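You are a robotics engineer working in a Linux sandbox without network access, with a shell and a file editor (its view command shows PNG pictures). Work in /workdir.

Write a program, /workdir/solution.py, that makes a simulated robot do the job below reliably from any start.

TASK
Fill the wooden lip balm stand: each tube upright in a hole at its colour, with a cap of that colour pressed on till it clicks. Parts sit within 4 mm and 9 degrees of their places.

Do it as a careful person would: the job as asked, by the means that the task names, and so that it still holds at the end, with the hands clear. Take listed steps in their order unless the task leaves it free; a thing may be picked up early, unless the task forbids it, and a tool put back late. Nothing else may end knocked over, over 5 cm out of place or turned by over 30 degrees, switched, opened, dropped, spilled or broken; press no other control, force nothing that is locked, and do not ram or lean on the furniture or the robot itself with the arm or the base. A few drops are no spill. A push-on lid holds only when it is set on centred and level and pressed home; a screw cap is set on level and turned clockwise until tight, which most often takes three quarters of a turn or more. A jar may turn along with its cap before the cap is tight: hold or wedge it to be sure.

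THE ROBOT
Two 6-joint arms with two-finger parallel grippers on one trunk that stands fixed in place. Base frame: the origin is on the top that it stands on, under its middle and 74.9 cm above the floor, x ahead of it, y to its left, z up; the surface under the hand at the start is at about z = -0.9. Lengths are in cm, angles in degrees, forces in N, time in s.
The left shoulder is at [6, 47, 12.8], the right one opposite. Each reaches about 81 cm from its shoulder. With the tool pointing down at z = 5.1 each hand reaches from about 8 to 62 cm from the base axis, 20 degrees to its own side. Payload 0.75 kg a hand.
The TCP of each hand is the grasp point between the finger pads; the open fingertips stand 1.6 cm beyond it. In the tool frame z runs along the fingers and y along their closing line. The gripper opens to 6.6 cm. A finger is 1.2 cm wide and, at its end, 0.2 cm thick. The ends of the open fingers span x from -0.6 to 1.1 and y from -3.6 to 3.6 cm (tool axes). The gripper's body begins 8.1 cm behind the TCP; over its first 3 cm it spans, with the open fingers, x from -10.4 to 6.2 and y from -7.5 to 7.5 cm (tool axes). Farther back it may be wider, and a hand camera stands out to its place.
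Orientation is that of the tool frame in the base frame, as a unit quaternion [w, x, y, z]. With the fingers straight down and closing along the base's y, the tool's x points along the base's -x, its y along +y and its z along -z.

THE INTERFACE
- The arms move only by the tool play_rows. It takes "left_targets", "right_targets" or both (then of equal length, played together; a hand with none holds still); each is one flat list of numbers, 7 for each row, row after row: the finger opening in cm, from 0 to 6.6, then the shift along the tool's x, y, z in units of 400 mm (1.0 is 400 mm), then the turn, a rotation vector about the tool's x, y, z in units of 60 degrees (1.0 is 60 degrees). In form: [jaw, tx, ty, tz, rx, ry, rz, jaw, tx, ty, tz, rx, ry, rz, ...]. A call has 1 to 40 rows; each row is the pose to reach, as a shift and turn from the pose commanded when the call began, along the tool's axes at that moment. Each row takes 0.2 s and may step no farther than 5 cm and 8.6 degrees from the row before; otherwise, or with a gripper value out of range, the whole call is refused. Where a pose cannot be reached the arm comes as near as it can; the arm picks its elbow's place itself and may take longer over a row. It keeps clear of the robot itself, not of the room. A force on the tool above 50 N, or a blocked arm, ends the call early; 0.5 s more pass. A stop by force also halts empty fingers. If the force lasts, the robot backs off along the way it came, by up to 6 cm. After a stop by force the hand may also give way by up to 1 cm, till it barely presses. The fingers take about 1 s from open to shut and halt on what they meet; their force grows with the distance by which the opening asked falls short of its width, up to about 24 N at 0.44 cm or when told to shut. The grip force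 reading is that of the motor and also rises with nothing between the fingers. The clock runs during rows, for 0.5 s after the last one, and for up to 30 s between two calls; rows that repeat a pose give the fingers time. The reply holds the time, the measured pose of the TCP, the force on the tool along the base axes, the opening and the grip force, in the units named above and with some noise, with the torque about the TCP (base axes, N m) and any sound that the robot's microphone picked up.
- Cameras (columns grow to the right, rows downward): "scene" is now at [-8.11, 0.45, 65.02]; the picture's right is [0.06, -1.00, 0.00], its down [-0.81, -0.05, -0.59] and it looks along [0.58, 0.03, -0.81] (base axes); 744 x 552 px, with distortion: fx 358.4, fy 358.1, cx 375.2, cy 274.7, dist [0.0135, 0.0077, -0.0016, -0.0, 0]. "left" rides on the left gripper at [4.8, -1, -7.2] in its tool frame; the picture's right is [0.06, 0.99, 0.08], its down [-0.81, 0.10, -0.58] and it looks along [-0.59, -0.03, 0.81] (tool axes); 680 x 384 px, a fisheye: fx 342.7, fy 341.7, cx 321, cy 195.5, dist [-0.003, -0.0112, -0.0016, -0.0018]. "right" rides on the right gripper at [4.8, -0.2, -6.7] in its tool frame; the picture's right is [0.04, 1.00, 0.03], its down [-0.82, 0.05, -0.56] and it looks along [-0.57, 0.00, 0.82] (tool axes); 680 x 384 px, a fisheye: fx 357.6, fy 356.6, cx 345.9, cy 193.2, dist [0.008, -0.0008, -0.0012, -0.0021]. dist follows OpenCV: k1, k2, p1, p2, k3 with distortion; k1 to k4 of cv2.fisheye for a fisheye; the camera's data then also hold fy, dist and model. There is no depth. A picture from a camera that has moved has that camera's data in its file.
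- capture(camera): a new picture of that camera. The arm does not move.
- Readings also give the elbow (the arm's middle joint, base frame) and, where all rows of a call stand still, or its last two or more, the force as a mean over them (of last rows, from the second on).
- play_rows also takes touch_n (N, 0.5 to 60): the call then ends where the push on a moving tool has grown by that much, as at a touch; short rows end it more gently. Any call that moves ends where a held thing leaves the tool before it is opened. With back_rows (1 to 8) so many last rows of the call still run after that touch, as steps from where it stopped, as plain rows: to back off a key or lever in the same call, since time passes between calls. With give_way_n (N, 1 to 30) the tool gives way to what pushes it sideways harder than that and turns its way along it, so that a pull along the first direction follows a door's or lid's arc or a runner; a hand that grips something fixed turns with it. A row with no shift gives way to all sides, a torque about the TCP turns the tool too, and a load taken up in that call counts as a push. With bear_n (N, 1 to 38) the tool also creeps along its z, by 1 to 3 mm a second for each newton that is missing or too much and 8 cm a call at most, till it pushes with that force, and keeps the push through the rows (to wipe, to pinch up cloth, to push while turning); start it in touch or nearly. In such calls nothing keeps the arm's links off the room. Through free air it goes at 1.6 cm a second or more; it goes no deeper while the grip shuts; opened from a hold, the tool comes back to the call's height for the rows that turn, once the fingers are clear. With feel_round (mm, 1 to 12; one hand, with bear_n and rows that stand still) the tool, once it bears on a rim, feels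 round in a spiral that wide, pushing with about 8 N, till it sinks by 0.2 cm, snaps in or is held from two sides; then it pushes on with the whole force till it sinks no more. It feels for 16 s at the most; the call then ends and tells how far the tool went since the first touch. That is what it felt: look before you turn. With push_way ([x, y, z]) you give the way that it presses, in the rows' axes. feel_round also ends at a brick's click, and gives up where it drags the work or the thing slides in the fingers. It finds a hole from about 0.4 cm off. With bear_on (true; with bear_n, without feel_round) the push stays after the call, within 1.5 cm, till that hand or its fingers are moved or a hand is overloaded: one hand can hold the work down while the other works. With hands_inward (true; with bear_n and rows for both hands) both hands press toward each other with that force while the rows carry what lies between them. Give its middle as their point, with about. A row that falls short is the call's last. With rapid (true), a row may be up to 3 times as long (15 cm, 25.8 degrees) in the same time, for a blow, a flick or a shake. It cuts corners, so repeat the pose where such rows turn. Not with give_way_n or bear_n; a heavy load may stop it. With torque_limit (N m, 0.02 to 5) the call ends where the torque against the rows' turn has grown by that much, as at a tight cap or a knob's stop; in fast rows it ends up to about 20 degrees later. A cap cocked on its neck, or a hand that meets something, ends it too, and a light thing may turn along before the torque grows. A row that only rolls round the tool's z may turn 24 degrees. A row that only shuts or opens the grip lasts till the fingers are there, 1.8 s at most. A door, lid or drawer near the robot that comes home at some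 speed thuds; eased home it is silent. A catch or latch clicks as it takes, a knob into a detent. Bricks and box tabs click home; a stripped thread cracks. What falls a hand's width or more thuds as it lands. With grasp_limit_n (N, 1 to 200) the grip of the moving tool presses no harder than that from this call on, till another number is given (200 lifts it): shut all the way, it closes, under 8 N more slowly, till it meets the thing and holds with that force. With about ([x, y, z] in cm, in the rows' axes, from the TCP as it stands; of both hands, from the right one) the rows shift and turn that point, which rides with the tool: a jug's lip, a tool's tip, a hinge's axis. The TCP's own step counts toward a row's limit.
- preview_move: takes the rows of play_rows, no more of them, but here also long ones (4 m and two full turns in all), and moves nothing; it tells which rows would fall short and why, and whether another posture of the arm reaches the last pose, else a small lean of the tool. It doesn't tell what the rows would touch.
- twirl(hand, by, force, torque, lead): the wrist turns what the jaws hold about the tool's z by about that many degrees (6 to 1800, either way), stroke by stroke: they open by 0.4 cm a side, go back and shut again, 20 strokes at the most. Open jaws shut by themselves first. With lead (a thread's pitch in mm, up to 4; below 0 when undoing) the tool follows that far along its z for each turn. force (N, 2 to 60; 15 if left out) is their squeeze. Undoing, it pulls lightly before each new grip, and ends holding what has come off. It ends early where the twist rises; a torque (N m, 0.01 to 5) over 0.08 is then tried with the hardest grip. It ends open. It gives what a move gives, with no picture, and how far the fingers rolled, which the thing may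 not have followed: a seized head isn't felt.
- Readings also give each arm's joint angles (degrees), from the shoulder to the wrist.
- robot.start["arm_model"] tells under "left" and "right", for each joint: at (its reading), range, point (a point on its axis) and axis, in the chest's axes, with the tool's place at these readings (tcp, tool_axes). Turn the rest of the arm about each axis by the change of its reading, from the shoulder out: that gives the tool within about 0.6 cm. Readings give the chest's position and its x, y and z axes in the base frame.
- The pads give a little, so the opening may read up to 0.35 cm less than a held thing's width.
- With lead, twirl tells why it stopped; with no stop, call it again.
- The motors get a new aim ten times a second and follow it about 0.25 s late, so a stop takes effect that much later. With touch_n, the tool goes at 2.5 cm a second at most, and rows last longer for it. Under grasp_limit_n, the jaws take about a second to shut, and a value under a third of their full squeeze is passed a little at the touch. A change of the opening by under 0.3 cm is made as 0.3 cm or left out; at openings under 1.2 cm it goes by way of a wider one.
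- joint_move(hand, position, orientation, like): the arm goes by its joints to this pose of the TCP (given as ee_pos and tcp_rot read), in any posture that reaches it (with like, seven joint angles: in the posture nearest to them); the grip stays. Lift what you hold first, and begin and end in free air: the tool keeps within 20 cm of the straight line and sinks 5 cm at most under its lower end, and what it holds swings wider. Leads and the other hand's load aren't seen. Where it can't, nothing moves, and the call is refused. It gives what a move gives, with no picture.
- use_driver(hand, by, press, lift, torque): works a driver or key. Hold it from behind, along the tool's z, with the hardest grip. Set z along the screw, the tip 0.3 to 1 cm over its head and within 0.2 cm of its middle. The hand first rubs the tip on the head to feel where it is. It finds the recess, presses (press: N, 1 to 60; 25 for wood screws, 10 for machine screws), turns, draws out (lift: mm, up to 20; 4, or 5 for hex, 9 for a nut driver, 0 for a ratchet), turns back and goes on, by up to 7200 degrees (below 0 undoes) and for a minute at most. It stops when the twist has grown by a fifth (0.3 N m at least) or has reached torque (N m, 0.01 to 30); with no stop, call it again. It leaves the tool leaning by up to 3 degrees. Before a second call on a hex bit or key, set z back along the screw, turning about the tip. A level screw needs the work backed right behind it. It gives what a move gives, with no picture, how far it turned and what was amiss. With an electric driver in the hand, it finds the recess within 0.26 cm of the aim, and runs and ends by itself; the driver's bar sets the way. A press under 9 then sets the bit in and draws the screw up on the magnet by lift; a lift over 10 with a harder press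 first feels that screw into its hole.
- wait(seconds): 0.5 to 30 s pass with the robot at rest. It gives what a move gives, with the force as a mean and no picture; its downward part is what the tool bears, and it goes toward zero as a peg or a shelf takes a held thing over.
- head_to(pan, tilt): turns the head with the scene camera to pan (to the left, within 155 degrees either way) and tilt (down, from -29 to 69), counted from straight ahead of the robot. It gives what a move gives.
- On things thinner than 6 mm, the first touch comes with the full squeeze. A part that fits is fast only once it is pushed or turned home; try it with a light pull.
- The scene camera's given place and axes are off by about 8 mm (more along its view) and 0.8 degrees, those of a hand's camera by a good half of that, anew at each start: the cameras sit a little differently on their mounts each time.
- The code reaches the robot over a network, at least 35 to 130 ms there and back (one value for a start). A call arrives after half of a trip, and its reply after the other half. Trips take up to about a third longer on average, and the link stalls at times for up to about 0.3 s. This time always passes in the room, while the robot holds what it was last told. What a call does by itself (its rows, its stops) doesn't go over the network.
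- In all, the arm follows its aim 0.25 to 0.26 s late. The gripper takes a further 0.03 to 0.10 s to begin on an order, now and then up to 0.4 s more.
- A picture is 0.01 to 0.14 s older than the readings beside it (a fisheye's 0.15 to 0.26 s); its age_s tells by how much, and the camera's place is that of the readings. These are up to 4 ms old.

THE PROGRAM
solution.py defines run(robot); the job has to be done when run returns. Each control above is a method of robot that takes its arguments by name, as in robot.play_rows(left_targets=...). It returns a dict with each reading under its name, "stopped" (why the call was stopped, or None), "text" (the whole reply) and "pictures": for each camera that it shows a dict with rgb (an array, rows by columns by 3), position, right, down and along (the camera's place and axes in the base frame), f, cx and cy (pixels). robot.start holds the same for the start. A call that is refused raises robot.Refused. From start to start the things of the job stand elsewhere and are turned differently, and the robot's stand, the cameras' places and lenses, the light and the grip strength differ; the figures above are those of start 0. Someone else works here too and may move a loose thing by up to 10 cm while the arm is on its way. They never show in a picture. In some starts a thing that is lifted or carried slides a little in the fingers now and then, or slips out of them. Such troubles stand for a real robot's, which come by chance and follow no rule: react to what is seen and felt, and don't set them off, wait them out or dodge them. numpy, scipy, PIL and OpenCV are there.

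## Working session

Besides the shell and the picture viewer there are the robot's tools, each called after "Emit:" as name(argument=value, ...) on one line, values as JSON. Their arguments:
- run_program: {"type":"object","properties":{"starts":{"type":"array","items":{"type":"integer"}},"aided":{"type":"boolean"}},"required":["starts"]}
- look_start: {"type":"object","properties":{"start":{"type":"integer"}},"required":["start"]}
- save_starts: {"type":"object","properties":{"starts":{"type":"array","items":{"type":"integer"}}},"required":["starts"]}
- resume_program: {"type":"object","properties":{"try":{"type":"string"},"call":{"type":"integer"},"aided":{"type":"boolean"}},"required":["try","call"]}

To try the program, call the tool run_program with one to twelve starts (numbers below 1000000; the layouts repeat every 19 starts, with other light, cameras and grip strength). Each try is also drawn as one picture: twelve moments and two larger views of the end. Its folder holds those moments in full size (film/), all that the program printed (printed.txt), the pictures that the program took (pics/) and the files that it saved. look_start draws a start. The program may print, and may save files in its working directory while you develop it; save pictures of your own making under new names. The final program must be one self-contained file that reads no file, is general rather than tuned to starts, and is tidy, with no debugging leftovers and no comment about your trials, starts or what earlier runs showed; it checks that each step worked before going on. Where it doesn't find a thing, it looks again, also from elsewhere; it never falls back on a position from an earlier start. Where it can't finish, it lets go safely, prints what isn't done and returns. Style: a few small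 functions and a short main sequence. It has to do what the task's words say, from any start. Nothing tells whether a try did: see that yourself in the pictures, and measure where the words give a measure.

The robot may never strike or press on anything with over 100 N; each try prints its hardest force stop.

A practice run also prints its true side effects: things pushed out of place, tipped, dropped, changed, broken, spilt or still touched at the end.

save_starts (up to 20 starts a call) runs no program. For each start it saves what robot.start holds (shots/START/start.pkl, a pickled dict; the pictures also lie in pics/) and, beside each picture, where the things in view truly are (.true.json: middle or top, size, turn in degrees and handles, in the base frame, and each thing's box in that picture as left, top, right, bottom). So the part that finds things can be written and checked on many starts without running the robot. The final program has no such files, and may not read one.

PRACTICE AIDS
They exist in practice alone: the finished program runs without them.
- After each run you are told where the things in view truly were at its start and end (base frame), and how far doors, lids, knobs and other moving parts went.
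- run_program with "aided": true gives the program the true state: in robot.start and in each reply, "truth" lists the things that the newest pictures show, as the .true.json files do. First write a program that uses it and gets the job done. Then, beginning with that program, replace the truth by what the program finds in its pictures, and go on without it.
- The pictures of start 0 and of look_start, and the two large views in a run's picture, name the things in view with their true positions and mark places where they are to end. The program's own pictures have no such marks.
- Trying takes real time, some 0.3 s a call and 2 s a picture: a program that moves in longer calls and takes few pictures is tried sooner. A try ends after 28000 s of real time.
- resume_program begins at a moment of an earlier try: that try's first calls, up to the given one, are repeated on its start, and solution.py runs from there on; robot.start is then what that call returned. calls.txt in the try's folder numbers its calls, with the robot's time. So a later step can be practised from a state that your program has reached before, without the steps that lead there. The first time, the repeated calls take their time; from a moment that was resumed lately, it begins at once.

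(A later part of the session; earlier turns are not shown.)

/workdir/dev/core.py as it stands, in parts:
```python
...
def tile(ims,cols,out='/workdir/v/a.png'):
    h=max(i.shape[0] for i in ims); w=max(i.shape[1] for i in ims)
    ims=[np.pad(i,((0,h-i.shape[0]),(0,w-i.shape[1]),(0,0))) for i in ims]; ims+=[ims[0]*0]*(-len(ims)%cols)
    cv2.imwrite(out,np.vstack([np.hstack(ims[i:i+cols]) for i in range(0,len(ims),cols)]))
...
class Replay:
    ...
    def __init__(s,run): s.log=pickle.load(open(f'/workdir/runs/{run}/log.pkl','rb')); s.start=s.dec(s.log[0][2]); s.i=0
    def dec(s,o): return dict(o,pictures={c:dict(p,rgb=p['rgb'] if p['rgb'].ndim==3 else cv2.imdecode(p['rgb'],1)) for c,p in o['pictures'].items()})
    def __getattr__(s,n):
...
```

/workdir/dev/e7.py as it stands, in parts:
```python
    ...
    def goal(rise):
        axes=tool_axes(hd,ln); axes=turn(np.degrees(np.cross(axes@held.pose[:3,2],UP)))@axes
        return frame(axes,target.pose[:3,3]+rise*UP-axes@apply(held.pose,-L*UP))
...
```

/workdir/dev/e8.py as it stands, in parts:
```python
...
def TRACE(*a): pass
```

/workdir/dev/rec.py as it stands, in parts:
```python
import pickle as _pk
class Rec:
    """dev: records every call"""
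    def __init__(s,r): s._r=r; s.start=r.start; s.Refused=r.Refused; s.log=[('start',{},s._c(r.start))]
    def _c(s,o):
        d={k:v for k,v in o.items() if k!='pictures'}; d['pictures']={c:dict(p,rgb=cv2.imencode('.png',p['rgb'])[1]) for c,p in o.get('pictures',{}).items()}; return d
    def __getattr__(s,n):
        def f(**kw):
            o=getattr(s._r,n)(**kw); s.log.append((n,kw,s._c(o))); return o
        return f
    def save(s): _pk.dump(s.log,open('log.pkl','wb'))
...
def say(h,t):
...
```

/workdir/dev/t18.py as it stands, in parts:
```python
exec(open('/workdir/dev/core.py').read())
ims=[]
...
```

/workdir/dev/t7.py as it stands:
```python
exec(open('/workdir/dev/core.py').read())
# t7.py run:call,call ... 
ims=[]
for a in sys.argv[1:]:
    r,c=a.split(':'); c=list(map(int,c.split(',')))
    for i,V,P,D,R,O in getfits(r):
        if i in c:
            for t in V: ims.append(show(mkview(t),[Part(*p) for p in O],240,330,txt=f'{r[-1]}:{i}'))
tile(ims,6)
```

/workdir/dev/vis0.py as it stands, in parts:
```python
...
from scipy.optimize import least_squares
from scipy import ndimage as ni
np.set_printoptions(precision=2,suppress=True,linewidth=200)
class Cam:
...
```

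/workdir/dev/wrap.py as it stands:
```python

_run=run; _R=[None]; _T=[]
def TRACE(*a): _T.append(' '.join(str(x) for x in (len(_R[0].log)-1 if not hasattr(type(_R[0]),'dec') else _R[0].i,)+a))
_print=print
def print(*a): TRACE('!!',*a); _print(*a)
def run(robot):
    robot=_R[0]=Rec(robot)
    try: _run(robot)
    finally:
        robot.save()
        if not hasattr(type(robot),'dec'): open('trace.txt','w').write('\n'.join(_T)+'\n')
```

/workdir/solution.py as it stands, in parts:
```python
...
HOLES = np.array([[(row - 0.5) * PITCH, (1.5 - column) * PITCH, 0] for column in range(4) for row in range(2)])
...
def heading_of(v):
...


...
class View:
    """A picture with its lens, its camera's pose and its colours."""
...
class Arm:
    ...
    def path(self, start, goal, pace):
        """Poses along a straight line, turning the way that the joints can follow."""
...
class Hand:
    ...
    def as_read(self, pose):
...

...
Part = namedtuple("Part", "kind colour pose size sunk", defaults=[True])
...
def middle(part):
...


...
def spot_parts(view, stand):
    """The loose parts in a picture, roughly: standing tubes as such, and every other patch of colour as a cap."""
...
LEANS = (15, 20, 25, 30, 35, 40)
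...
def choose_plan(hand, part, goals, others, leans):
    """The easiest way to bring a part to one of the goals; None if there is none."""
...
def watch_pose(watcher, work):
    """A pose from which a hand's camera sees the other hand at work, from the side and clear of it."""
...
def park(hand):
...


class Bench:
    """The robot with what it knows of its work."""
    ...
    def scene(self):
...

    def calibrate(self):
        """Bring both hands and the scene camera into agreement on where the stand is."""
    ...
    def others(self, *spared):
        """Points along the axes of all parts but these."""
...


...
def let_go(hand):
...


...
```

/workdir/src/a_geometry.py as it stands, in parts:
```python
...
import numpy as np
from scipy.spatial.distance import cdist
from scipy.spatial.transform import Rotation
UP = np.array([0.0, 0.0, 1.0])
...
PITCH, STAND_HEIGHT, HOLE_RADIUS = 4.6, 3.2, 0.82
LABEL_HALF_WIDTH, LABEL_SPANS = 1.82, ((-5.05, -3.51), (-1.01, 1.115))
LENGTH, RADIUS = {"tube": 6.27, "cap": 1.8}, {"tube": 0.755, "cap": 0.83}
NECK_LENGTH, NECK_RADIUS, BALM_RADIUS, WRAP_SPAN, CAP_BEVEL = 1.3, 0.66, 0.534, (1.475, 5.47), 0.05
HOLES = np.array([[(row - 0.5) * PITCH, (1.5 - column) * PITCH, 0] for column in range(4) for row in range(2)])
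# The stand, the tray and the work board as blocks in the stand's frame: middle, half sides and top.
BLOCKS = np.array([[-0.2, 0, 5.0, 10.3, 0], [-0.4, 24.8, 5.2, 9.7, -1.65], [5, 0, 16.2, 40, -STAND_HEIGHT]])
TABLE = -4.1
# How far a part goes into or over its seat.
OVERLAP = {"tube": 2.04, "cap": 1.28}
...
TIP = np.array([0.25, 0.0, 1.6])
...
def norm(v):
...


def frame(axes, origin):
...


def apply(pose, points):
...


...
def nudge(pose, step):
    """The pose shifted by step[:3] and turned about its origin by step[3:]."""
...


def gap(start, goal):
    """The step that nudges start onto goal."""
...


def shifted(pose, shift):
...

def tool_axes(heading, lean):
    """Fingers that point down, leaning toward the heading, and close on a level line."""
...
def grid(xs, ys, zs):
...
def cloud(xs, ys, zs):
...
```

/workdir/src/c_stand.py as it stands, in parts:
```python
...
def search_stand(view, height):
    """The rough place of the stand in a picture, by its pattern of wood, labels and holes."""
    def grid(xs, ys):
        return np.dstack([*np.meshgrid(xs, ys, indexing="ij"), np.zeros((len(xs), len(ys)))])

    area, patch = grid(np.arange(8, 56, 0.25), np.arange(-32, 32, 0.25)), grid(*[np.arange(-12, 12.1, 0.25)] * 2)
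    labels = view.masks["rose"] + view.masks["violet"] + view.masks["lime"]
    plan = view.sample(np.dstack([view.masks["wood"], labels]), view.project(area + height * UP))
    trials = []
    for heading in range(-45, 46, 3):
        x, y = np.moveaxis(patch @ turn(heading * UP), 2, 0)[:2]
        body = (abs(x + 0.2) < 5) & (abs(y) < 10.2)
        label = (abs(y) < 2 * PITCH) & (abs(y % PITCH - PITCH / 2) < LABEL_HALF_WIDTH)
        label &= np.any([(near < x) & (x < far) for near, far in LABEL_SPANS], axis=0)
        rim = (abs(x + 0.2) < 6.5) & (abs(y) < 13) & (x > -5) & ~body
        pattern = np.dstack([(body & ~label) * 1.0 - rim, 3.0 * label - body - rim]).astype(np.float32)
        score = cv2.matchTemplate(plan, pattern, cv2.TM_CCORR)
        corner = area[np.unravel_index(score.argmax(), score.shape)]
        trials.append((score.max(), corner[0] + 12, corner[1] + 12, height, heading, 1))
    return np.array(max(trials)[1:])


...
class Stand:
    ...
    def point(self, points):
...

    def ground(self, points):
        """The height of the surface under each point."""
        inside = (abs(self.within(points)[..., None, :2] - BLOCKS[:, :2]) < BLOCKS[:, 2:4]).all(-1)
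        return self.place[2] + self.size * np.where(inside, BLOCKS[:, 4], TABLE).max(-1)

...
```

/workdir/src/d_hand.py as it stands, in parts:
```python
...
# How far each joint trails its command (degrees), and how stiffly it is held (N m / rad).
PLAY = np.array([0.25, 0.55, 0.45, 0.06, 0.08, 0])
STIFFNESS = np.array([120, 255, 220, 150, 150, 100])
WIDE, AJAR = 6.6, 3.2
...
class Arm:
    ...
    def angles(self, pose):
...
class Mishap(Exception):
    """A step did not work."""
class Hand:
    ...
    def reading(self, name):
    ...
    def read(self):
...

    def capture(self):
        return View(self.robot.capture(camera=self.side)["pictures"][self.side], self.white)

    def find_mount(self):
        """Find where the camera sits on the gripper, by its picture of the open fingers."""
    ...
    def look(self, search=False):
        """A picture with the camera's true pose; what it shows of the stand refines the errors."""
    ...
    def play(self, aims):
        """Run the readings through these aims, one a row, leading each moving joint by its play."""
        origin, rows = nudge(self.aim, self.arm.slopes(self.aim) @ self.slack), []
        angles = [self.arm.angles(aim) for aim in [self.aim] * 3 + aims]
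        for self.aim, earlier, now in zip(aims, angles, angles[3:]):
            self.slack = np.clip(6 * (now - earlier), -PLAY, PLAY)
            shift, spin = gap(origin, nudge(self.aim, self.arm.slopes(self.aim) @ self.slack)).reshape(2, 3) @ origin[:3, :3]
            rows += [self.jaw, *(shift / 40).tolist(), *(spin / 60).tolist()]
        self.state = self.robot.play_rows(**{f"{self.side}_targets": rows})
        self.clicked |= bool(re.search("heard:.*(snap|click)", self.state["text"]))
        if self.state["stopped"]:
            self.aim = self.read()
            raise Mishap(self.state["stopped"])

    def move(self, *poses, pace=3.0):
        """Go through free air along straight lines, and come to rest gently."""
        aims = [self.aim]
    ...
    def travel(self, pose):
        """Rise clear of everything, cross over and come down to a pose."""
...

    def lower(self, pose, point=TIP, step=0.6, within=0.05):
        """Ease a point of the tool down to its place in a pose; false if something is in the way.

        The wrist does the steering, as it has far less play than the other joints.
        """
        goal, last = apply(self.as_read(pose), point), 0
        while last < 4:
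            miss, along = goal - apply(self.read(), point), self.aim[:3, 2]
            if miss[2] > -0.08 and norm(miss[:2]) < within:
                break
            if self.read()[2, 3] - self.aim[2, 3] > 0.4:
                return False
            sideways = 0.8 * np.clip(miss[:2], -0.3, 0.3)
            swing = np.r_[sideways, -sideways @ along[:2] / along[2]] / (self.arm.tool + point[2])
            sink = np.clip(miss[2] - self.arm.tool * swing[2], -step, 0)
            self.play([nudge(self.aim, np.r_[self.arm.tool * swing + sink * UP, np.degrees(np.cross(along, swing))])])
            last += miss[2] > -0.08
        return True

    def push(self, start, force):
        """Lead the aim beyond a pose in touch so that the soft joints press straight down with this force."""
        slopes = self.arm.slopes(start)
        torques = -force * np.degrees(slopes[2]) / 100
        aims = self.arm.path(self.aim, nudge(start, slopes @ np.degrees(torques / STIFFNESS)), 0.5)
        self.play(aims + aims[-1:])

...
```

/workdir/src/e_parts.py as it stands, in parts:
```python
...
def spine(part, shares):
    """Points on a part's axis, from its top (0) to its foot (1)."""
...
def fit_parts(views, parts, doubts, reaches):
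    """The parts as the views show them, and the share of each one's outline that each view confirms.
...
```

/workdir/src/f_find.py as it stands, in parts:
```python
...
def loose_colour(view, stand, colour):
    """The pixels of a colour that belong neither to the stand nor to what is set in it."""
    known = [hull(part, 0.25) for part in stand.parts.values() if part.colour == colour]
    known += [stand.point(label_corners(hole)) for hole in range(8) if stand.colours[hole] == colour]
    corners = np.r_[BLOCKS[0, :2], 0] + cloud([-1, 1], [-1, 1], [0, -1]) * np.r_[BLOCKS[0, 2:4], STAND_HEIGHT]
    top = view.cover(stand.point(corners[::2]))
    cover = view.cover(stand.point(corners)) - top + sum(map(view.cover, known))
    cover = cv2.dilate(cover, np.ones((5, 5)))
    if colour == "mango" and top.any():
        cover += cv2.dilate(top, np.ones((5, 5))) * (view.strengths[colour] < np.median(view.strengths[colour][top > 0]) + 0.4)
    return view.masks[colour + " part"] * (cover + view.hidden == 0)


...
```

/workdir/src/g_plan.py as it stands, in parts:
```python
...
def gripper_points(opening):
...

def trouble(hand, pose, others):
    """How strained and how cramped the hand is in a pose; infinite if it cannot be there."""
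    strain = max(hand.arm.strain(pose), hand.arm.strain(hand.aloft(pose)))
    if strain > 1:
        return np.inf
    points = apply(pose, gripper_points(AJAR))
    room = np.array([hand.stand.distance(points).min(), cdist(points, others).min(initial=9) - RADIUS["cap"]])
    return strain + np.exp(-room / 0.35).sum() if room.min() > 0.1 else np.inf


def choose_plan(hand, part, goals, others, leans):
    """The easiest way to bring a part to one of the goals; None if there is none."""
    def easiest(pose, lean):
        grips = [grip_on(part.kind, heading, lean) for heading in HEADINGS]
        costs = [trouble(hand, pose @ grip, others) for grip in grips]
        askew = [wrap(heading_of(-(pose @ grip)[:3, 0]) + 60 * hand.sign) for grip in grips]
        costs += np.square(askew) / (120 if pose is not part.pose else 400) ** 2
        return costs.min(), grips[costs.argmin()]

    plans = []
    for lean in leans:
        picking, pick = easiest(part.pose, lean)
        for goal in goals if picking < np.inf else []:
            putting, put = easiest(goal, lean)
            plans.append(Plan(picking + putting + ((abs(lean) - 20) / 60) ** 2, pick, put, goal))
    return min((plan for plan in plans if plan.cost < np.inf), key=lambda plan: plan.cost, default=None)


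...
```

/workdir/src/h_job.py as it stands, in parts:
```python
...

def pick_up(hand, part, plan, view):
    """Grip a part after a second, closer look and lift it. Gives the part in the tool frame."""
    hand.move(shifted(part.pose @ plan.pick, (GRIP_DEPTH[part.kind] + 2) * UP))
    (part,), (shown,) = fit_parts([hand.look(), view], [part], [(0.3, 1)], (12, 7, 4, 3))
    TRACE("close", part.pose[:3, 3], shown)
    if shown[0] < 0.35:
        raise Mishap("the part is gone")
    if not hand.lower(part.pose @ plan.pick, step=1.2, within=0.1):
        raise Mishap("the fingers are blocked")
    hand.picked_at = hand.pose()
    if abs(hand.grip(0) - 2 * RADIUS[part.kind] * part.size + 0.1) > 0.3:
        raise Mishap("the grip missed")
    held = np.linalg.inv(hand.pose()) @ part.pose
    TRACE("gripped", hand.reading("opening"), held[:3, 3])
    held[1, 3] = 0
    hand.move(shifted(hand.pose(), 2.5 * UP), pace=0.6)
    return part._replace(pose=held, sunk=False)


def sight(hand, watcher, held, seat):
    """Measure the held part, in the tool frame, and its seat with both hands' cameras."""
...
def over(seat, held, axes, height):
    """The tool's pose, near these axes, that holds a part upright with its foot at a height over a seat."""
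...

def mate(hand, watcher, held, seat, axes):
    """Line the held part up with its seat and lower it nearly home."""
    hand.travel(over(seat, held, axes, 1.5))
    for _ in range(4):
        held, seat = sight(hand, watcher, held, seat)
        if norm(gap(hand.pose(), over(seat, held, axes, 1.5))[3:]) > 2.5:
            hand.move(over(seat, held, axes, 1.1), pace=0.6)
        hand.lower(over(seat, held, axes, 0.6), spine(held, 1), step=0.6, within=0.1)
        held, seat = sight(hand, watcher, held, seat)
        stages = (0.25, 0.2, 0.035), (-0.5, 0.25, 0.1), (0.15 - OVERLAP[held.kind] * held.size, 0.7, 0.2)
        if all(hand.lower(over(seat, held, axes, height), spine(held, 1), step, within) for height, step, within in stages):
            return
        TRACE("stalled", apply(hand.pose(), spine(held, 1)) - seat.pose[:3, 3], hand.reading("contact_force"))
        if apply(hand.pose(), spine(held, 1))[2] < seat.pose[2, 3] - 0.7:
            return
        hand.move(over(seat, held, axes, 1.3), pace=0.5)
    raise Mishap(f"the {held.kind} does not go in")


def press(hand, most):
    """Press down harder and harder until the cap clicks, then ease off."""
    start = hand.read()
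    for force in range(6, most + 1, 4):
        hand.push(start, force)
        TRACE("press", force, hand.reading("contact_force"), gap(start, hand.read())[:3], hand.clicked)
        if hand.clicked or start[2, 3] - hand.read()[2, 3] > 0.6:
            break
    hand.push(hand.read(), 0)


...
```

View /workdir/v/a.png

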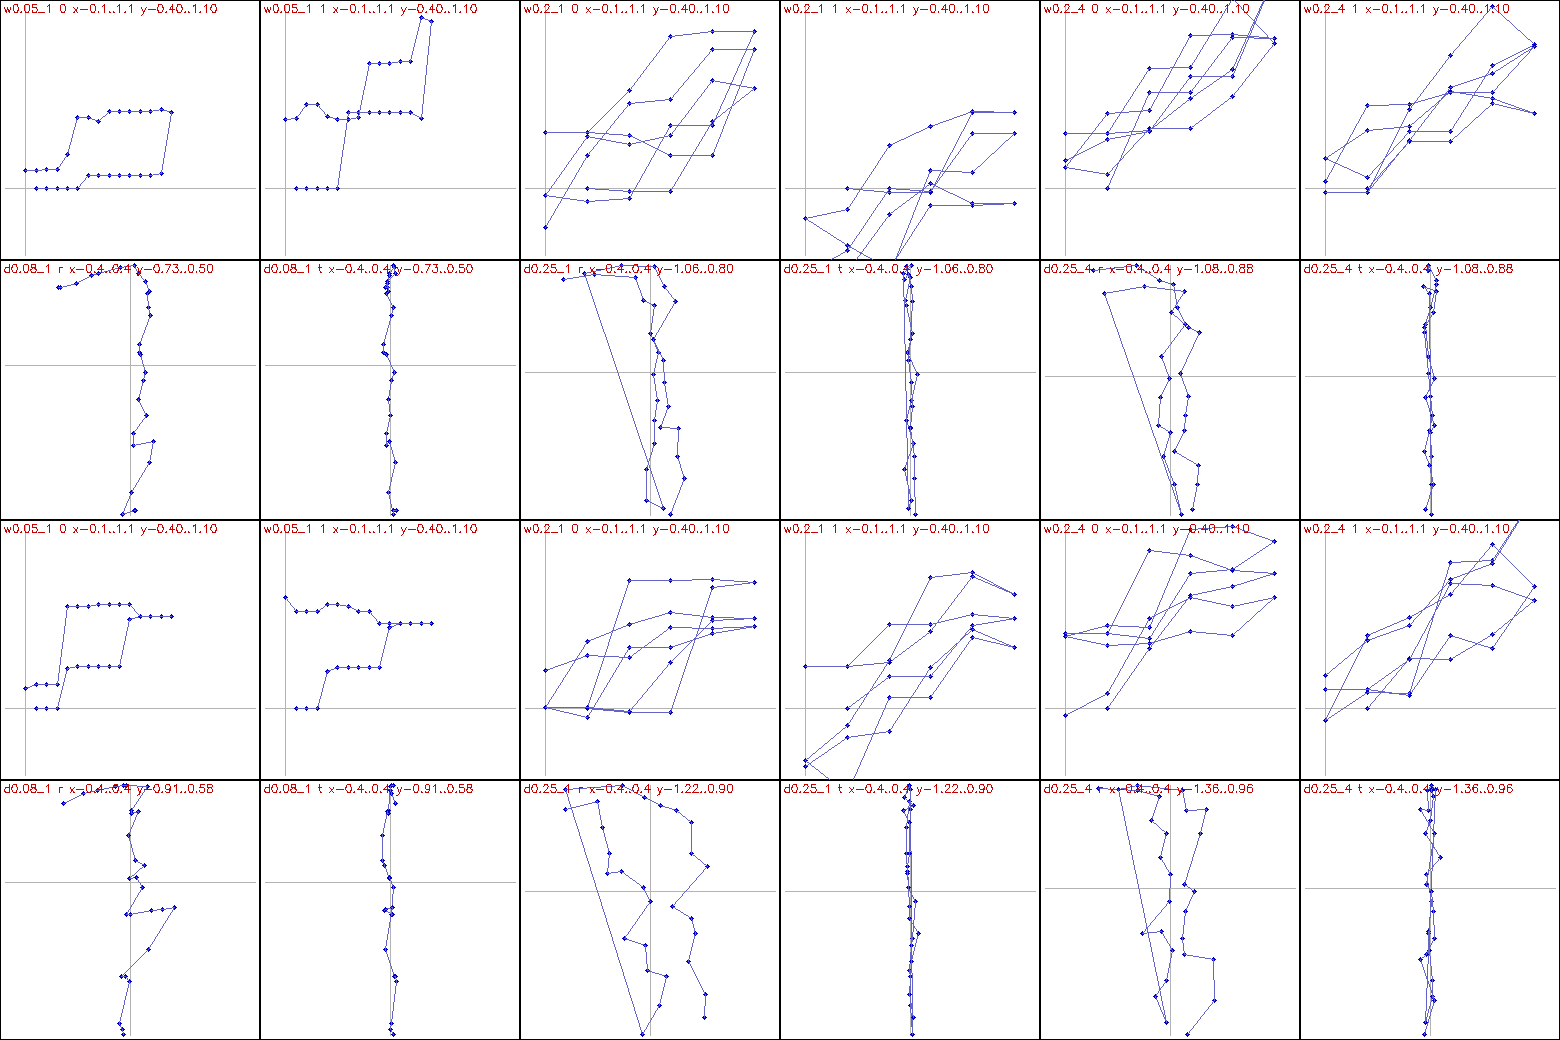

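```bash
cd /workdir; grep -h -E "recognise cap" runs/009_start1/trace.txt runs/009_start4/trace.txt | awk '{print $1,$4,$NF}' | tr '\n' ';'; cat > dev/pic.py <<'E'
exec(open('/workdir/dev/core.py').read())
# pic.py cols scale run:call,call[@x0,y0,x1,y1] ...
ims=[]
for a in sys.argv[3:]:
    a,_,crop=a.partition('@'); r,c=a.split(':'); R=Replay(r)
    for i in map(int,c.split(',')):
        for cam,p in R.dec(R.log[i][2])['pictures'].items():
            im=p['rgb'][...,::-1]
            if crop: x0,y0,x1,y1=map(int,crop.split(',')); im=im[y0:y1,x0:x1]
            sc=float(sys.argv[2]); im=cv2.resize(im,None,fx=sc,fy=sc,interpolation=cv2.INTER_CUBIC if sc>1 else cv2.INTER_AREA); cv2.putText(im,f'{r} {i} {cam}',(3,14),0,.5,(0,255,255)); ims.append(im)
tile(ims,int(sys.argv[1]))
E
python dev/pic.py 3 .75 009_start4:592,594,602,603,319 009_start0:73,75 009_start5:441,443 009_start3:130,155,53
```

```text
151 violet [0.28];156 violet [0.9];227 violet [0.94];410 lime [0.98];486 lime [1.];609 mango [0.94];685 rose [0.98];743 rose [0.98];810 rose [0.96];850 violet [0.26];855 violet [1.];869 violet [0.98];910 lime [0.48];922 lime [1.];976 mango [1.];319 lime [1.];326 lime [0.98];410 mango [1.];446 mango [0.98];481 violet [1.];514 violet [1.];549 rose [0.54];556 rose [0.54];578 rose [0.98];592 rose [0.92];672 rose [1.];706 lime [1.];
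```

View /workdir/v/a.png

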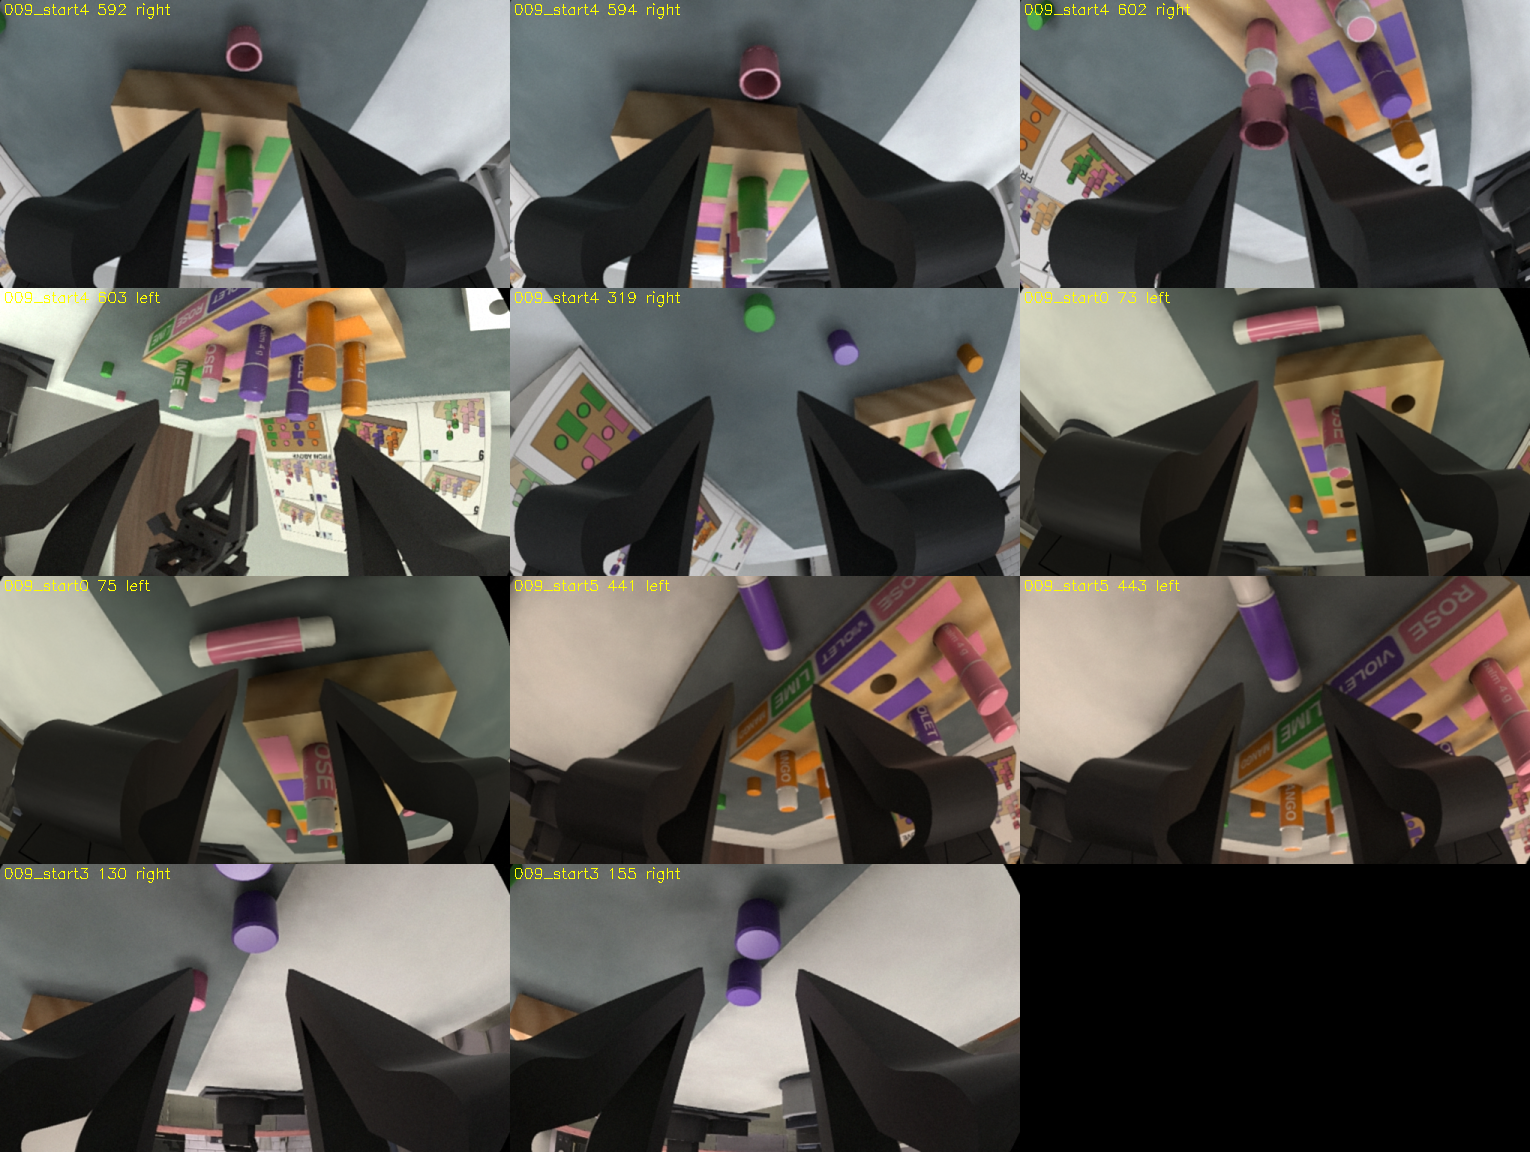

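```bash
cd /workdir && cp -r src dev/src_v2 && python - <<'E'
import re
def sub(f,a,b,cnt=1):
    s=open(f).read(); assert a in s,(f,a); open(f,'w').write(s.replace(a,b,cnt))
def between(f,a,b,new):
    s=open(f).read(); i=s.index(a); j=s.index(b,i) if b else len(s); open(f,'w').write(s[:i]+new+s[j:])
between('src/a_geometry.py','# The stand, the tray and the work board','# How far a part goes','''# The stand, the tray, the work board, the table and the leaflet in the stand's frame, each by two opposite corners.
BLOCKS = np.array([[[-5.2, -10.3, -3.2], [4.8, 10.3, 0]], [[-5.6, 15.1, -3.2], [4.8, 34.5, -1.65]],
                   [[-11.2, -40, -4.1], [21.2, 40, -3.2]], [[-60, -60, -9], [60, 60, -4.1]], [[21.5, -18, -4.1], [30, 18, 22]]])
''')
sub('src/a_geometry.py','from scipy.spatial.distance','from scipy import ndimage\nfrom scipy.spatial.distance')
between('src/c_stand.py','    def ground(self',None,'''    def corners(self, block):
        return self.point(cloud(*block.T))

    def ground(self, points):
        """The height of the surface under each point."""
        points = self.within(points)[..., None, :2]
        inside = ((BLOCKS[:, 0, :2] < points) & (points < BLOCKS[:, 1, :2])).all(-1)
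        return self.place[2] + self.size * np.where(inside, BLOCKS[:, 1, 2], -9).max(-1)

    def distances(self, points):
        """How far each point is from each block."""
        beyond = abs(self.within(points)[..., None, :] - BLOCKS.mean(1)) - np.ptp(BLOCKS, axis=1) / 2
        return norm(beyond.clip(0)) + beyond.max(-1).clip(None, 0)

    def screens(self, eye, point):
        """The corners of the blocks that may hide a point from an eye."""
        ends = self.within([eye, point])
        return [self.corners(block) for block in BLOCKS[:2] if (ends.max(0) > block[0]).all() and (ends.min(0) < block[1]).all()]


''')
between('src/c_stand.py','    def grid(xs, ys):','    labels = view','''    area, patch = grid(np.arange(8, 56, 0.25), np.arange(-32, 32, 0.25), 0), grid(*[np.arange(-12, 12.1, 0.25)] * 2, 0)
''')
between('src/d_hand.py','    def lower(self','    def push(self','''    def steer(self, point, goal, within):
        """Turn those of shoulder, roll and bend that are farther off than within, to take a point of the tool to a goal.

        Joints stick and then jump, so the fewer of them move, the straighter the tool goes.
        """
        pose, slopes = self.pose(), self.arm.slopes(self.aim)[:, [1, 3, 4]]
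        moves = slopes[:3].T + np.cross(np.radians(slopes[3:].T), pose[:3, :3] @ point)
        turns = np.linalg.solve(moves.T, goal - apply(pose, point))
        turns *= abs(turns) * norm(moves) > within
        if turns.any():
            self.play([nudge(self.aim, slopes @ np.clip(0.85 * turns, -2, 2))])
        return turns.any()

    def line_up(self, point, goal):
        """Trim the wrist until the shoulder alone can lower a point of the tool onto a goal."""
        for within in np.linspace(0.03, 0.07, 20):
            if not self.steer(point, goal, [np.inf, within, within]):
                break

    def lower(self, point, goal, step):
        """Ease a point of the tool down to a goal, or until it touches something. Gives the height that is left."""
        free = self.reading("contact_force")[2]
        for _ in range(40):
            height, lag = apply(self.pose(), point)[2] - goal[2], self.read()[2, 3] - self.aim[2, 3]
            if height < 0.1 or lag > 1.4 or (lag > 0.1 and self.reading("contact_force")[2] - free > 4):
                break
            self.steer(point, goal + max(height - step, 0) * UP, [0, 0.12, 0.12])
        return height

''')
sub('src/d_hand.py','''        self.aim = self.read()

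    def aloft''','''        self.aim = self.read()
        if norm(gap(self.aim, aims[-1])[:3]) > 2:
            raise Mishap("the arm falls short")

    def aloft''')
sub('src/d_hand.py','0.06, 0.08, 0])','0.08, 0.1, 0])')
sub('src/f_find.py','''    corners = np.r_[BLOCKS[0, :2], 0] + cloud([-1, 1], [-1, 1], [0, -1]) * np.r_[BLOCKS[0, 2:4], STAND_HEIGHT]
    top = view.cover(stand.point(corners[::2]))
    cover = view.cover(stand.point(corners)) - top + sum(map(view.cover, known))''','''    top = view.cover(stand.corners(BLOCKS[0])[1::2])
    cover = view.cover(stand.corners(BLOCKS[0])) - top + sum(map(view.cover, known))''')
sub('src/f_find.py',' for part in stand.parts.values() if part.colour == colour]',' for part in stand.parts.values()]')
between('src/g_plan.py','def trouble(','def choose_plan','''def crowding(stand, points, others):
    """How near some points come to the blocks and to other parts; infinite if they run into one."""
    room = np.r_[stand.distances(points + 0.3 * UP).min(0), cdist(points, others).min(initial=9) - RADIUS["cap"]]
    return np.exp(-room / 0.35).sum() if room.min() > 0.12 else np.inf


def trouble(hand, pose, opening, others):
    """How strained and how cramped the hand is in a pose; infinite if it cannot be there."""
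    strain = max(hand.arm.strain(pose), hand.arm.strain(hand.aloft(pose)))
    return strain + crowding(hand.stand, apply(pose, gripper_points(opening)), others) if strain < 1 else np.inf


def view_poses(hand, point, others):
    """Poses from which the hand's camera has a clear view of a point, each from another side."""
    options, poses = [], []
    for heading, lean, distance in cloud(range(-180, 180, 20), (-15, 0, 15, 25), (16, 21)):
        axes = tool_axes(heading, lean)
        back = -axes @ hand.mount[:3, 2]
        pose = frame(axes, point + distance * back - axes @ hand.mount[:3, 3])
        blocked = min(crowding(hand.stand, point + np.outer(np.arange(1, 12), back), others), 1)
        options.append((trouble(hand, shifted(pose, -UP), WIDE, others) + blocked + distance / 25 + abs(lean - 5) / 100, back, pose))
    for _ in range(3):
        cost, taken, pose = min(options, key=lambda option: option[0])
        poses += [pose] * bool(cost < np.inf)
        options = [(cost + 3 * max(back @ taken - 0.5, 0), back, pose) for cost, back, pose in options]
    return sorted(poses, key=lambda pose: hand.arm.angles(pose)[5])


''')
sub('src/g_plan.py','trouble(hand, pose @ grip, others)','trouble(hand, pose @ grip, AJAR, others)')
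between('src/h_job.py','    if not hand.lower(part.pose @ plan.pick','        raise Mishap("the fingers are blocked")','''    if hand.lower(TIP, apply(part.pose @ plan.pick, TIP), step=1) > 0.4:
''')
sub('src/h_job.py','fit_parts([hand.look(), view], [part]','fit_parts([hand.look()], [part]')
sub('src/h_job.py','def pick_up(hand, part, plan, view):','def pick_up(hand, part, plan):')
sub('src/h_job.py','    hand.move(shifted(part.pose @ plan.pick, (GRIP','    hand.travel(shifted(part.pose @ plan.pick, (GRIP')
between('src/h_job.py','def mate(','def press(','''def mate(hand, watcher, held, seat, axes):
    """Line the held part up with its seat and lower it nearly home."""
    hand.travel(over(seat, held, axes, 1.7))
    for _ in range(5):
        held, seat = sight(hand, watcher, held, seat)
        if norm(gap(hand.pose(), over(seat, held, axes, 0))[3:]) > 3:
            hand.move(over(seat, held, axes, 1.2), pace=0.6)
        hand.lower(spine(held, 1), spine(seat, 0) + 0.55 * UP, step=0.5)
        held, seat = sight(hand, watcher, held, seat)
        foot, mouth, depth = spine(held, 1), spine(seat, 0), OVERLAP[held.kind] * held.size
        hand.line_up(foot, mouth)
        TRACE("lined", apply(hand.pose(), foot) - mouth)
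        if hand.lower(foot, mouth - 0.5 * UP, step=0.25) < 0.1 and hand.lower(foot, mouth - (depth - 0.15) * UP, step=0.5) < 0.5:
            return
        TRACE("stalled", apply(hand.pose(), foot) - mouth, hand.reading("contact_force"))
        hand.move(over(seat, held, axes, 1.3), pace=0.5)
    raise Mishap(f"the {held.kind} does not go in")


''')
sub('src/a_geometry.py','{"tube": 6.27, "cap": 1.8}','{"tube": 6.27, "cap": 1.8, "hole": 2.04}')
E
cat > dev/ed.py <<'E'
def sub(f,a,b,cnt=1):
    s=open(f).read(); assert a in s,(f,a); open(f,'w').write(s.replace(a,b,cnt))
def between(f,a,b,new):
    s=open(f).read(); i=s.index(a); j=s.index(b,i) if b else len(s); open(f,'w').write(s[:i]+new+s[j:])
E
cat dev/e7.py | head -30; python -c "
import json; t=json.load(open('shots/0/pics/000_scene.true.json')); print(str(t)[:700])"; grep -h "press.*True" runs/009*/trace.txt | awk '{printf "%s ",$3}'; echo; grep -h "press 26" runs/009*/trace.txt;  python - <<'E'
import re,glob,numpy as np
for f in sorted(glob.glob('/workdir/runs/009*/trace.txt')):
    for l in open(f):
        if 'sight' in l:
            a=[np.array(x.split(),float) for x in re.findall(r'\[([^\]]*)\]',l)]
            if len(a)>3 and a[3].min()>.25 and (np.linalg.norm(a[1])>.3 or np.linalg.norm(a[2])>3.5): print(f[-16:-10],l.strip())
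E
```

```text
GRIP_DEPTH={"tube":2.1,"cap":0.55}; PADS=TIP-0.6*UP
def at(point,heading,lean,off=TIP):
    R=tool_axes(heading,lean); return frame(R,point-R@off)
def calib(h):
    c=h.stand.place[:3]; first=True
    for d,hd,ln in (([-8,5,17],0,0),([-6,6,9],-45,20),([1,10,9],-85,25),([-2,22,13],-80,15)):
        h.move(at(c+np.array(d)*[1,h.sign,1],hd*h.sign,ln,np.zeros(3)))
        if first: print(h.find_mount())
        v=h.look(first); first=False; print(v.stand_edges,round(h.errors[15],3),end=' ')
    print(h.errors)
def grasp(part,heading,lean):
    R=part.pose[:3,:3]@tool_axes(heading,lean); return frame(R,apply(part.pose,-GRIP_DEPTH[part.kind]*UP)-R@PADS)
def hide(view,hand):
    for f in hand.fingers(): view.hidden+=view.cover(f)
    return view
def pick(h,part,hd,ln):
    h.jaw=AJAR; views=[]; d=GRIP_DEPTH[part.kind]
    h.move(shifted(h.pose(),UP*max(0,13-h.pose()[2,3])),shifted(grasp(part,hd,ln),10*UP))
    for rise in (6,2):
        h.move(shifted(grasp(part,hd,ln),(rise+d)*UP)); views.insert(0,hide(h.look(),h))
        (seen,),(m,)=fit_parts(views,[part._replace(kind='neck' if part.kind=='tube' else 'cap')],[(.3,1)],(16,9,5,3)); part=part._replace(pose=seen.pose); print('seen',part.pose[:3,3],m)
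    print(h.lower(grasp(part,hd,ln),step=1,within=.08)); say(h,'down'); h.grip(0); say(h,'grip')
    rel=np.linalg.inv(h.pose())@part.pose; print('rel',rel[:3,3]); rel[1,3]=0
    h.move(shifted(h.pose(),2*UP),pace=.5); say(h,'up'); h.move(shifted(h.pose(),9*UP))
    return part._replace(pose=rel)
def watch(w,point):
    hd=-45*w.sign; w.jaw=WIDE; p=np.r_[point[:2],w.stand.place[2]+9.5]-12*turn(hd*UP)[:,0]; w.move(at(p,hd,45,np.zeros(3)))
def seat(h,w,held,target,hd,ln):
    L=LENGTH[held.kind]*held.size; first=True
    def goal(rise):
{'time_s': 0.0, 'things': [{'name': 'rose balm tube', 'centre': [28.1, 17.1, 3.5], 'size': [1.5, 1.5, 6.3], 'yaw': 14.0, 'tilt': 0, 'foot_top_z': [0.4, 6.7], 'box': [299, 294, 311, 313]}, {'name': 'rose balm tube', 'centre': [32.7, 27.3, 3.5], 'size': [1.5, 1.5, 6.3], 'yaw': 150.0, 'tilt': 0, 'foot_top_z': [0.4, 6.7], 'box': [253, 272, 267, 292]}, {'name': 'violet balm tube', 'centre': [27.5, 21.8, 3.5], 'size': [1.5, 1.5, 6.3], 'yaw': 28.0, 'tilt': 0, 'foot_top_z': [0.4, 6.7], 'box': [274, 296, 287, 315]}, {'name': 'violet balm tube', 'centre': [26.9, 26.6, 3.5], 'size': [1.5, 1.5, 6.3], 'yaw': 140.0, 'tilt': 0, 'foot_top_z': [0.4, 6.7], 'box': [249, 296, 263, 316]}, {'name': 'lime balm tub
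10 18 18 18 10 14 18 22 22 22 22 22 14 10 14 26 26 6 10 6 10 10 14 10 10 10 10 10 18 14 
567 press 26 [-2.5 -5.3 26.6] [ 0.08  0.04 -0.4 ] True
608 press 26 [-1.2  0.  24.8] [ 0.02  0.04 -0.19] True
start1 205 sight [ 0.07 -0.05  1.41] [ 0.1  -0.01 -0.06] [1.75 5.6 ] [0.42 0.34] [0.67 1.  ]
start1 937 sight [0.16 0.25 0.29] [-0.29 -0.05  0.35] [-15.8  -28.29] [0.72 0.26] [0.65 0.8 ]
start1 948 sight [ 0.19 -0.08  1.73] [ 0.24  0.01 -0.28] [16.01 26.7 ] [0.46 0.58] [0.25 0.9 ]
start2 614 sight [-0.58 -0.09  1.65] [ 0.08  0.02 -0.42] [ 5.16 10.72] [0.42 0.28] [0.79 0.99]
start3 473 sight [-0.06 -0.05  0.93] [-0.04  0.05 -0.28] [-15.19 -28.85] [0.44 0.26] [0.43 0.23]
start4 206 sight [-0.19  0.03  0.9 ] [0.03 0.   0.35] [ 0.06 -0.83] [0.68 0.44] [0.6 1. ]
start5 459 sight [ 0.11 -0.46  0.88] [ 0.06 -0.   -0.02] [0.99 4.13] [0.58 0.52] [0.08 0.13]
start5 480 sight [-0.21 -0.28  0.75] [0.07 0.03 0.01] [2.26 2.74] [0.64 0.6 ] [0.15 0.01]
```

```bash
cd /workdir && cat > dev/e9.py <<'E'

def run(robot):
    import pickle
    b=Bench(robot); b.calibrate(); st=b.stand; rng=np.random.default_rng(int(st.place[0]*100)); data=[]
    def shot(v): return (len(robot.log)-1,v.pose,np.packbits(v.hidden>0))
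    def things(): v=b.scene(); t=robot.log[-1][2]['truth']; b.loose=spot_parts(v,st); return v,(t['things'] if isinstance(t,dict) and 'things' in t else t)
    jobs=[('tube',0,0),('tube',1,1),('tube',2,1),('tube',3,0),('cap',0,0),('cap',3,0),('tube',4,1),('cap',1,1),('cap',2,1),('tube',5,1),('cap',4,1),('cap',5,1),('tube',6,1),('cap',6,1),('cap',7,1),('tube',7,1)]
    v,T=things(); first=list(b.loose)
    for kind,hole,drop in jobs:
        TRACE('=====',kind,hole,drop)
        try:
            rough=[p for p in first if p.kind==kind and p.colour==st.colours[hole]][0]; first=[p for p in first if p is not rough]
            seat=st.parts["tube",hole] if kind=="cap" and not drop else Part("hole","",frame(np.eye(3),st.point(HOLES[hole])),st.size)
            goal=frame(np.eye(3),st.point(HOLES[hole]+(4.23 if kind=='tube' else 4.75)*UP))
            hand,watcher=b.hands[::1 if kind=='tube' else -1]
            b.loose=[p for p in b.loose if norm(middle(p)-middle(rough))>1.2]
            plan=choose_plan(hand,rough,[goal],b.others(seat),LEANS)
            if plan is None: raise Mishap('no plan')
            hand.jaw,watcher.jaw,hand.clicked=AJAR,WIDE,False
            held=pick_up(hand,rough,plan)
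            if not drop:
                watcher.travel(watch_pose(watcher,goal@plan.put)); mate(hand,watcher,held,seat,plan.put[:3,:3])
                if kind=='cap': press(hand,26)
                let_go(hand); st.parts[kind,hole]=rough._replace(pose=goal)
            else:
                A,B=hand.aloft(hand.pose()),hand.aloft(goal@plan.put); hand.move(A)
                aims=hand.arm.path(hand.aim,hand.as_read(B),3); k=rng.integers(0,len(aims)); o=nudge(hand.aim,hand.arm.slopes(hand.aim)@hand.slack); rows=[]
                for i,a in enumerate(aims+aims[-1:]):
                    sh,sp=gap(o,a).reshape(2,3)@o[:3,:3]; rows+=[0 if i<k else 3.0,*(sh/40).tolist(),*(sp/60).tolist()]
                hand.state=robot.play_rows(**{hand.side+'_targets':rows}); hand.aim=aims[-1]; hand.slack*=0; hand.jaw=3.0
        except Mishap as m: print(kind,hole,m)
        for h in b.hands: h.jaw=WIDE; park(h)
        v,T2=things()
        moved=[t for t in T2 if min(norm(np.subtract(t['centre'],u['centre'])) for u in T)>1]; T=T2
        for t in moved if drop else []:
            p=np.array(t['centre'],float); near=min(b.loose,key=lambda q:norm((middle(q)-p)[:2])); print(t['name'],st.within(p).round(1),t['tilt'])
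            if norm((middle(near)-p)[:2])<3: p=middle(near)
            h=b.hands[0 if st.within(p)[1]>0 else 1]; S=[]; sc=shot(v) if t is moved[0] else sc
            try:
                for pose in view_poses(h,p,b.others(near)): h.travel(pose); S.append(shot(h.look()))
            except Mishap as m: print(m)
            park(h); data.append(dict(truth=t,side=h.side,shots=S,scene=sc,point=p,place=st.place.copy(),parts={k:tuple(q) for k,q in st.parts.items()},loose=[tuple(q) for q in b.loose],colour=st.colours[hole],kind=kind))
        pickle.dump(data,open('data.pkl','wb'))
E
cat src/*.py dev/rec.py dev/e9.py dev/wrap.py > solution.py; python - <<'E'
exec(open('/workdir/dev/core.py').read())
r=Replay('008_start0'); print(str(r.start['truth'])[:300])
b=Bench(r); b.loose=spot_parts(View(r.start['pictures']['scene'],b.white),b.stand)
for p in b.loose[::2]:
    h=b.hands[p.kind=='cap']; t=time.time(); P=view_poses(h,middle(p),b.others(p)); print(p.kind,middle(p),round(time.time()-t,2),[(round(heading_of(-q[:3,0])),round(np.degrees(np.arcsin(-q[2,0]))),round(q[2,3],1)) for q in P])
E
python dev/t7.py 009_start1:937,948 009_start2:614 009_start3:473
```

```text
[{'name': 'rose balm tube', 'centre': [28.1, 17.1, 3.5], 'size': [1.5, 1.5, 6.3], 'yaw': 14.0, 'tilt': 0, 'foot_top_z': [0.4, 6.7]}, {'name': 'rose balm tube', 'centre': [32.7, 27.3, 3.5], 'size': [1.5, 1.5, 6.3], 'yaw': 150.0, 'tilt': 0, 'foot_top_z': [0.4, 6.7]}, {'name': 'violet balm tube', 'cent
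tube [32.54 26.58  3.8 ] 0.1 [(40, 0, np.float64(9.7)), (-80, 0, np.float64(9.7)), (-160, 25, np.float64(7.2))]
cap [ 27.51 -20.79   1.17] 0.1 [(-180, 25, np.float64(5.3)), (100, 0, np.float64(7.6)), (-40, 0, np.float64(7.6))]
tube [27.41 21.23  3.8 ] 0.1 [(60, 25, np.float64(7.2)), (0, 0, np.float64(9.7)), (-140, 0, np.float64(9.7))]
cap [ 39.53 -25.16   1.17] 0.09 [(160, 15, np.float64(6.4)), (60, 0, np.float64(7.6)), (-40, 15, np.float64(6.4))]
tube [33.63 17.19  3.8 ] 0.09 [(40, 0, np.float64(9.7)), (-80, 0, np.float64(9.7)), (-180, 15, np.float64(8.3))]
cap [ 37.56 -34.14   1.17] 0.1 [(120, 0, np.float64(7.6)), (-20, 0, np.float64(7.6)), (-100, 25, np.float64(5.3))]
tube [31.97 31.52  3.8 ] 0.1 [(40, 0, np.float64(9.7)), (-80, 0, np.float64(9.7)), (-160, 25, np.float64(7.2))]
cap [ 34.12 -26.03   1.17] 0.1 [(160, 25, np.float64(5.3)), (80, 0, np.float64(7.6)), (-60, 0, np.float64(7.6))]
```

View /workdir/v/a.png

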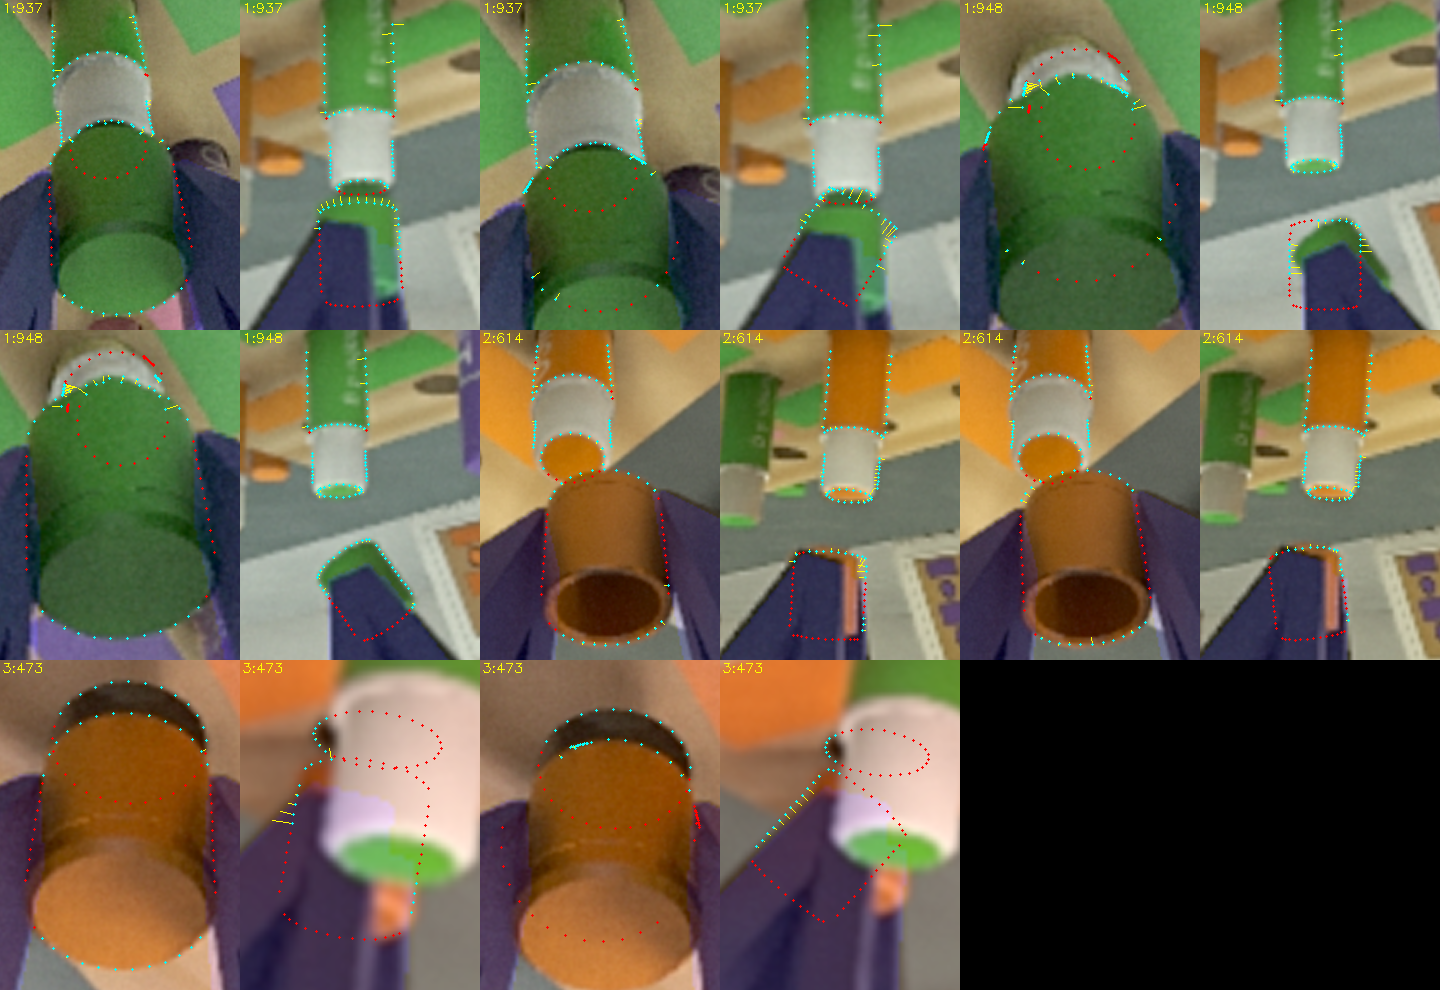

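```bash
cd /workdir && python - <<'E'
exec(open('dev/ed.py').read())
sub('src/a_geometry.py','import re\n','import re\nimport time\n')
sub('src/d_hand.py','''    def capture(self):
''','''    def capture(self):
        """A picture of the arm at rest; pictures lag behind the readings."""
        time.sleep(0.3)
''')
E
cat src/*.py dev/rec.py dev/e9.py dev/wrap.py > solution.py
```

```text
(no output)
```

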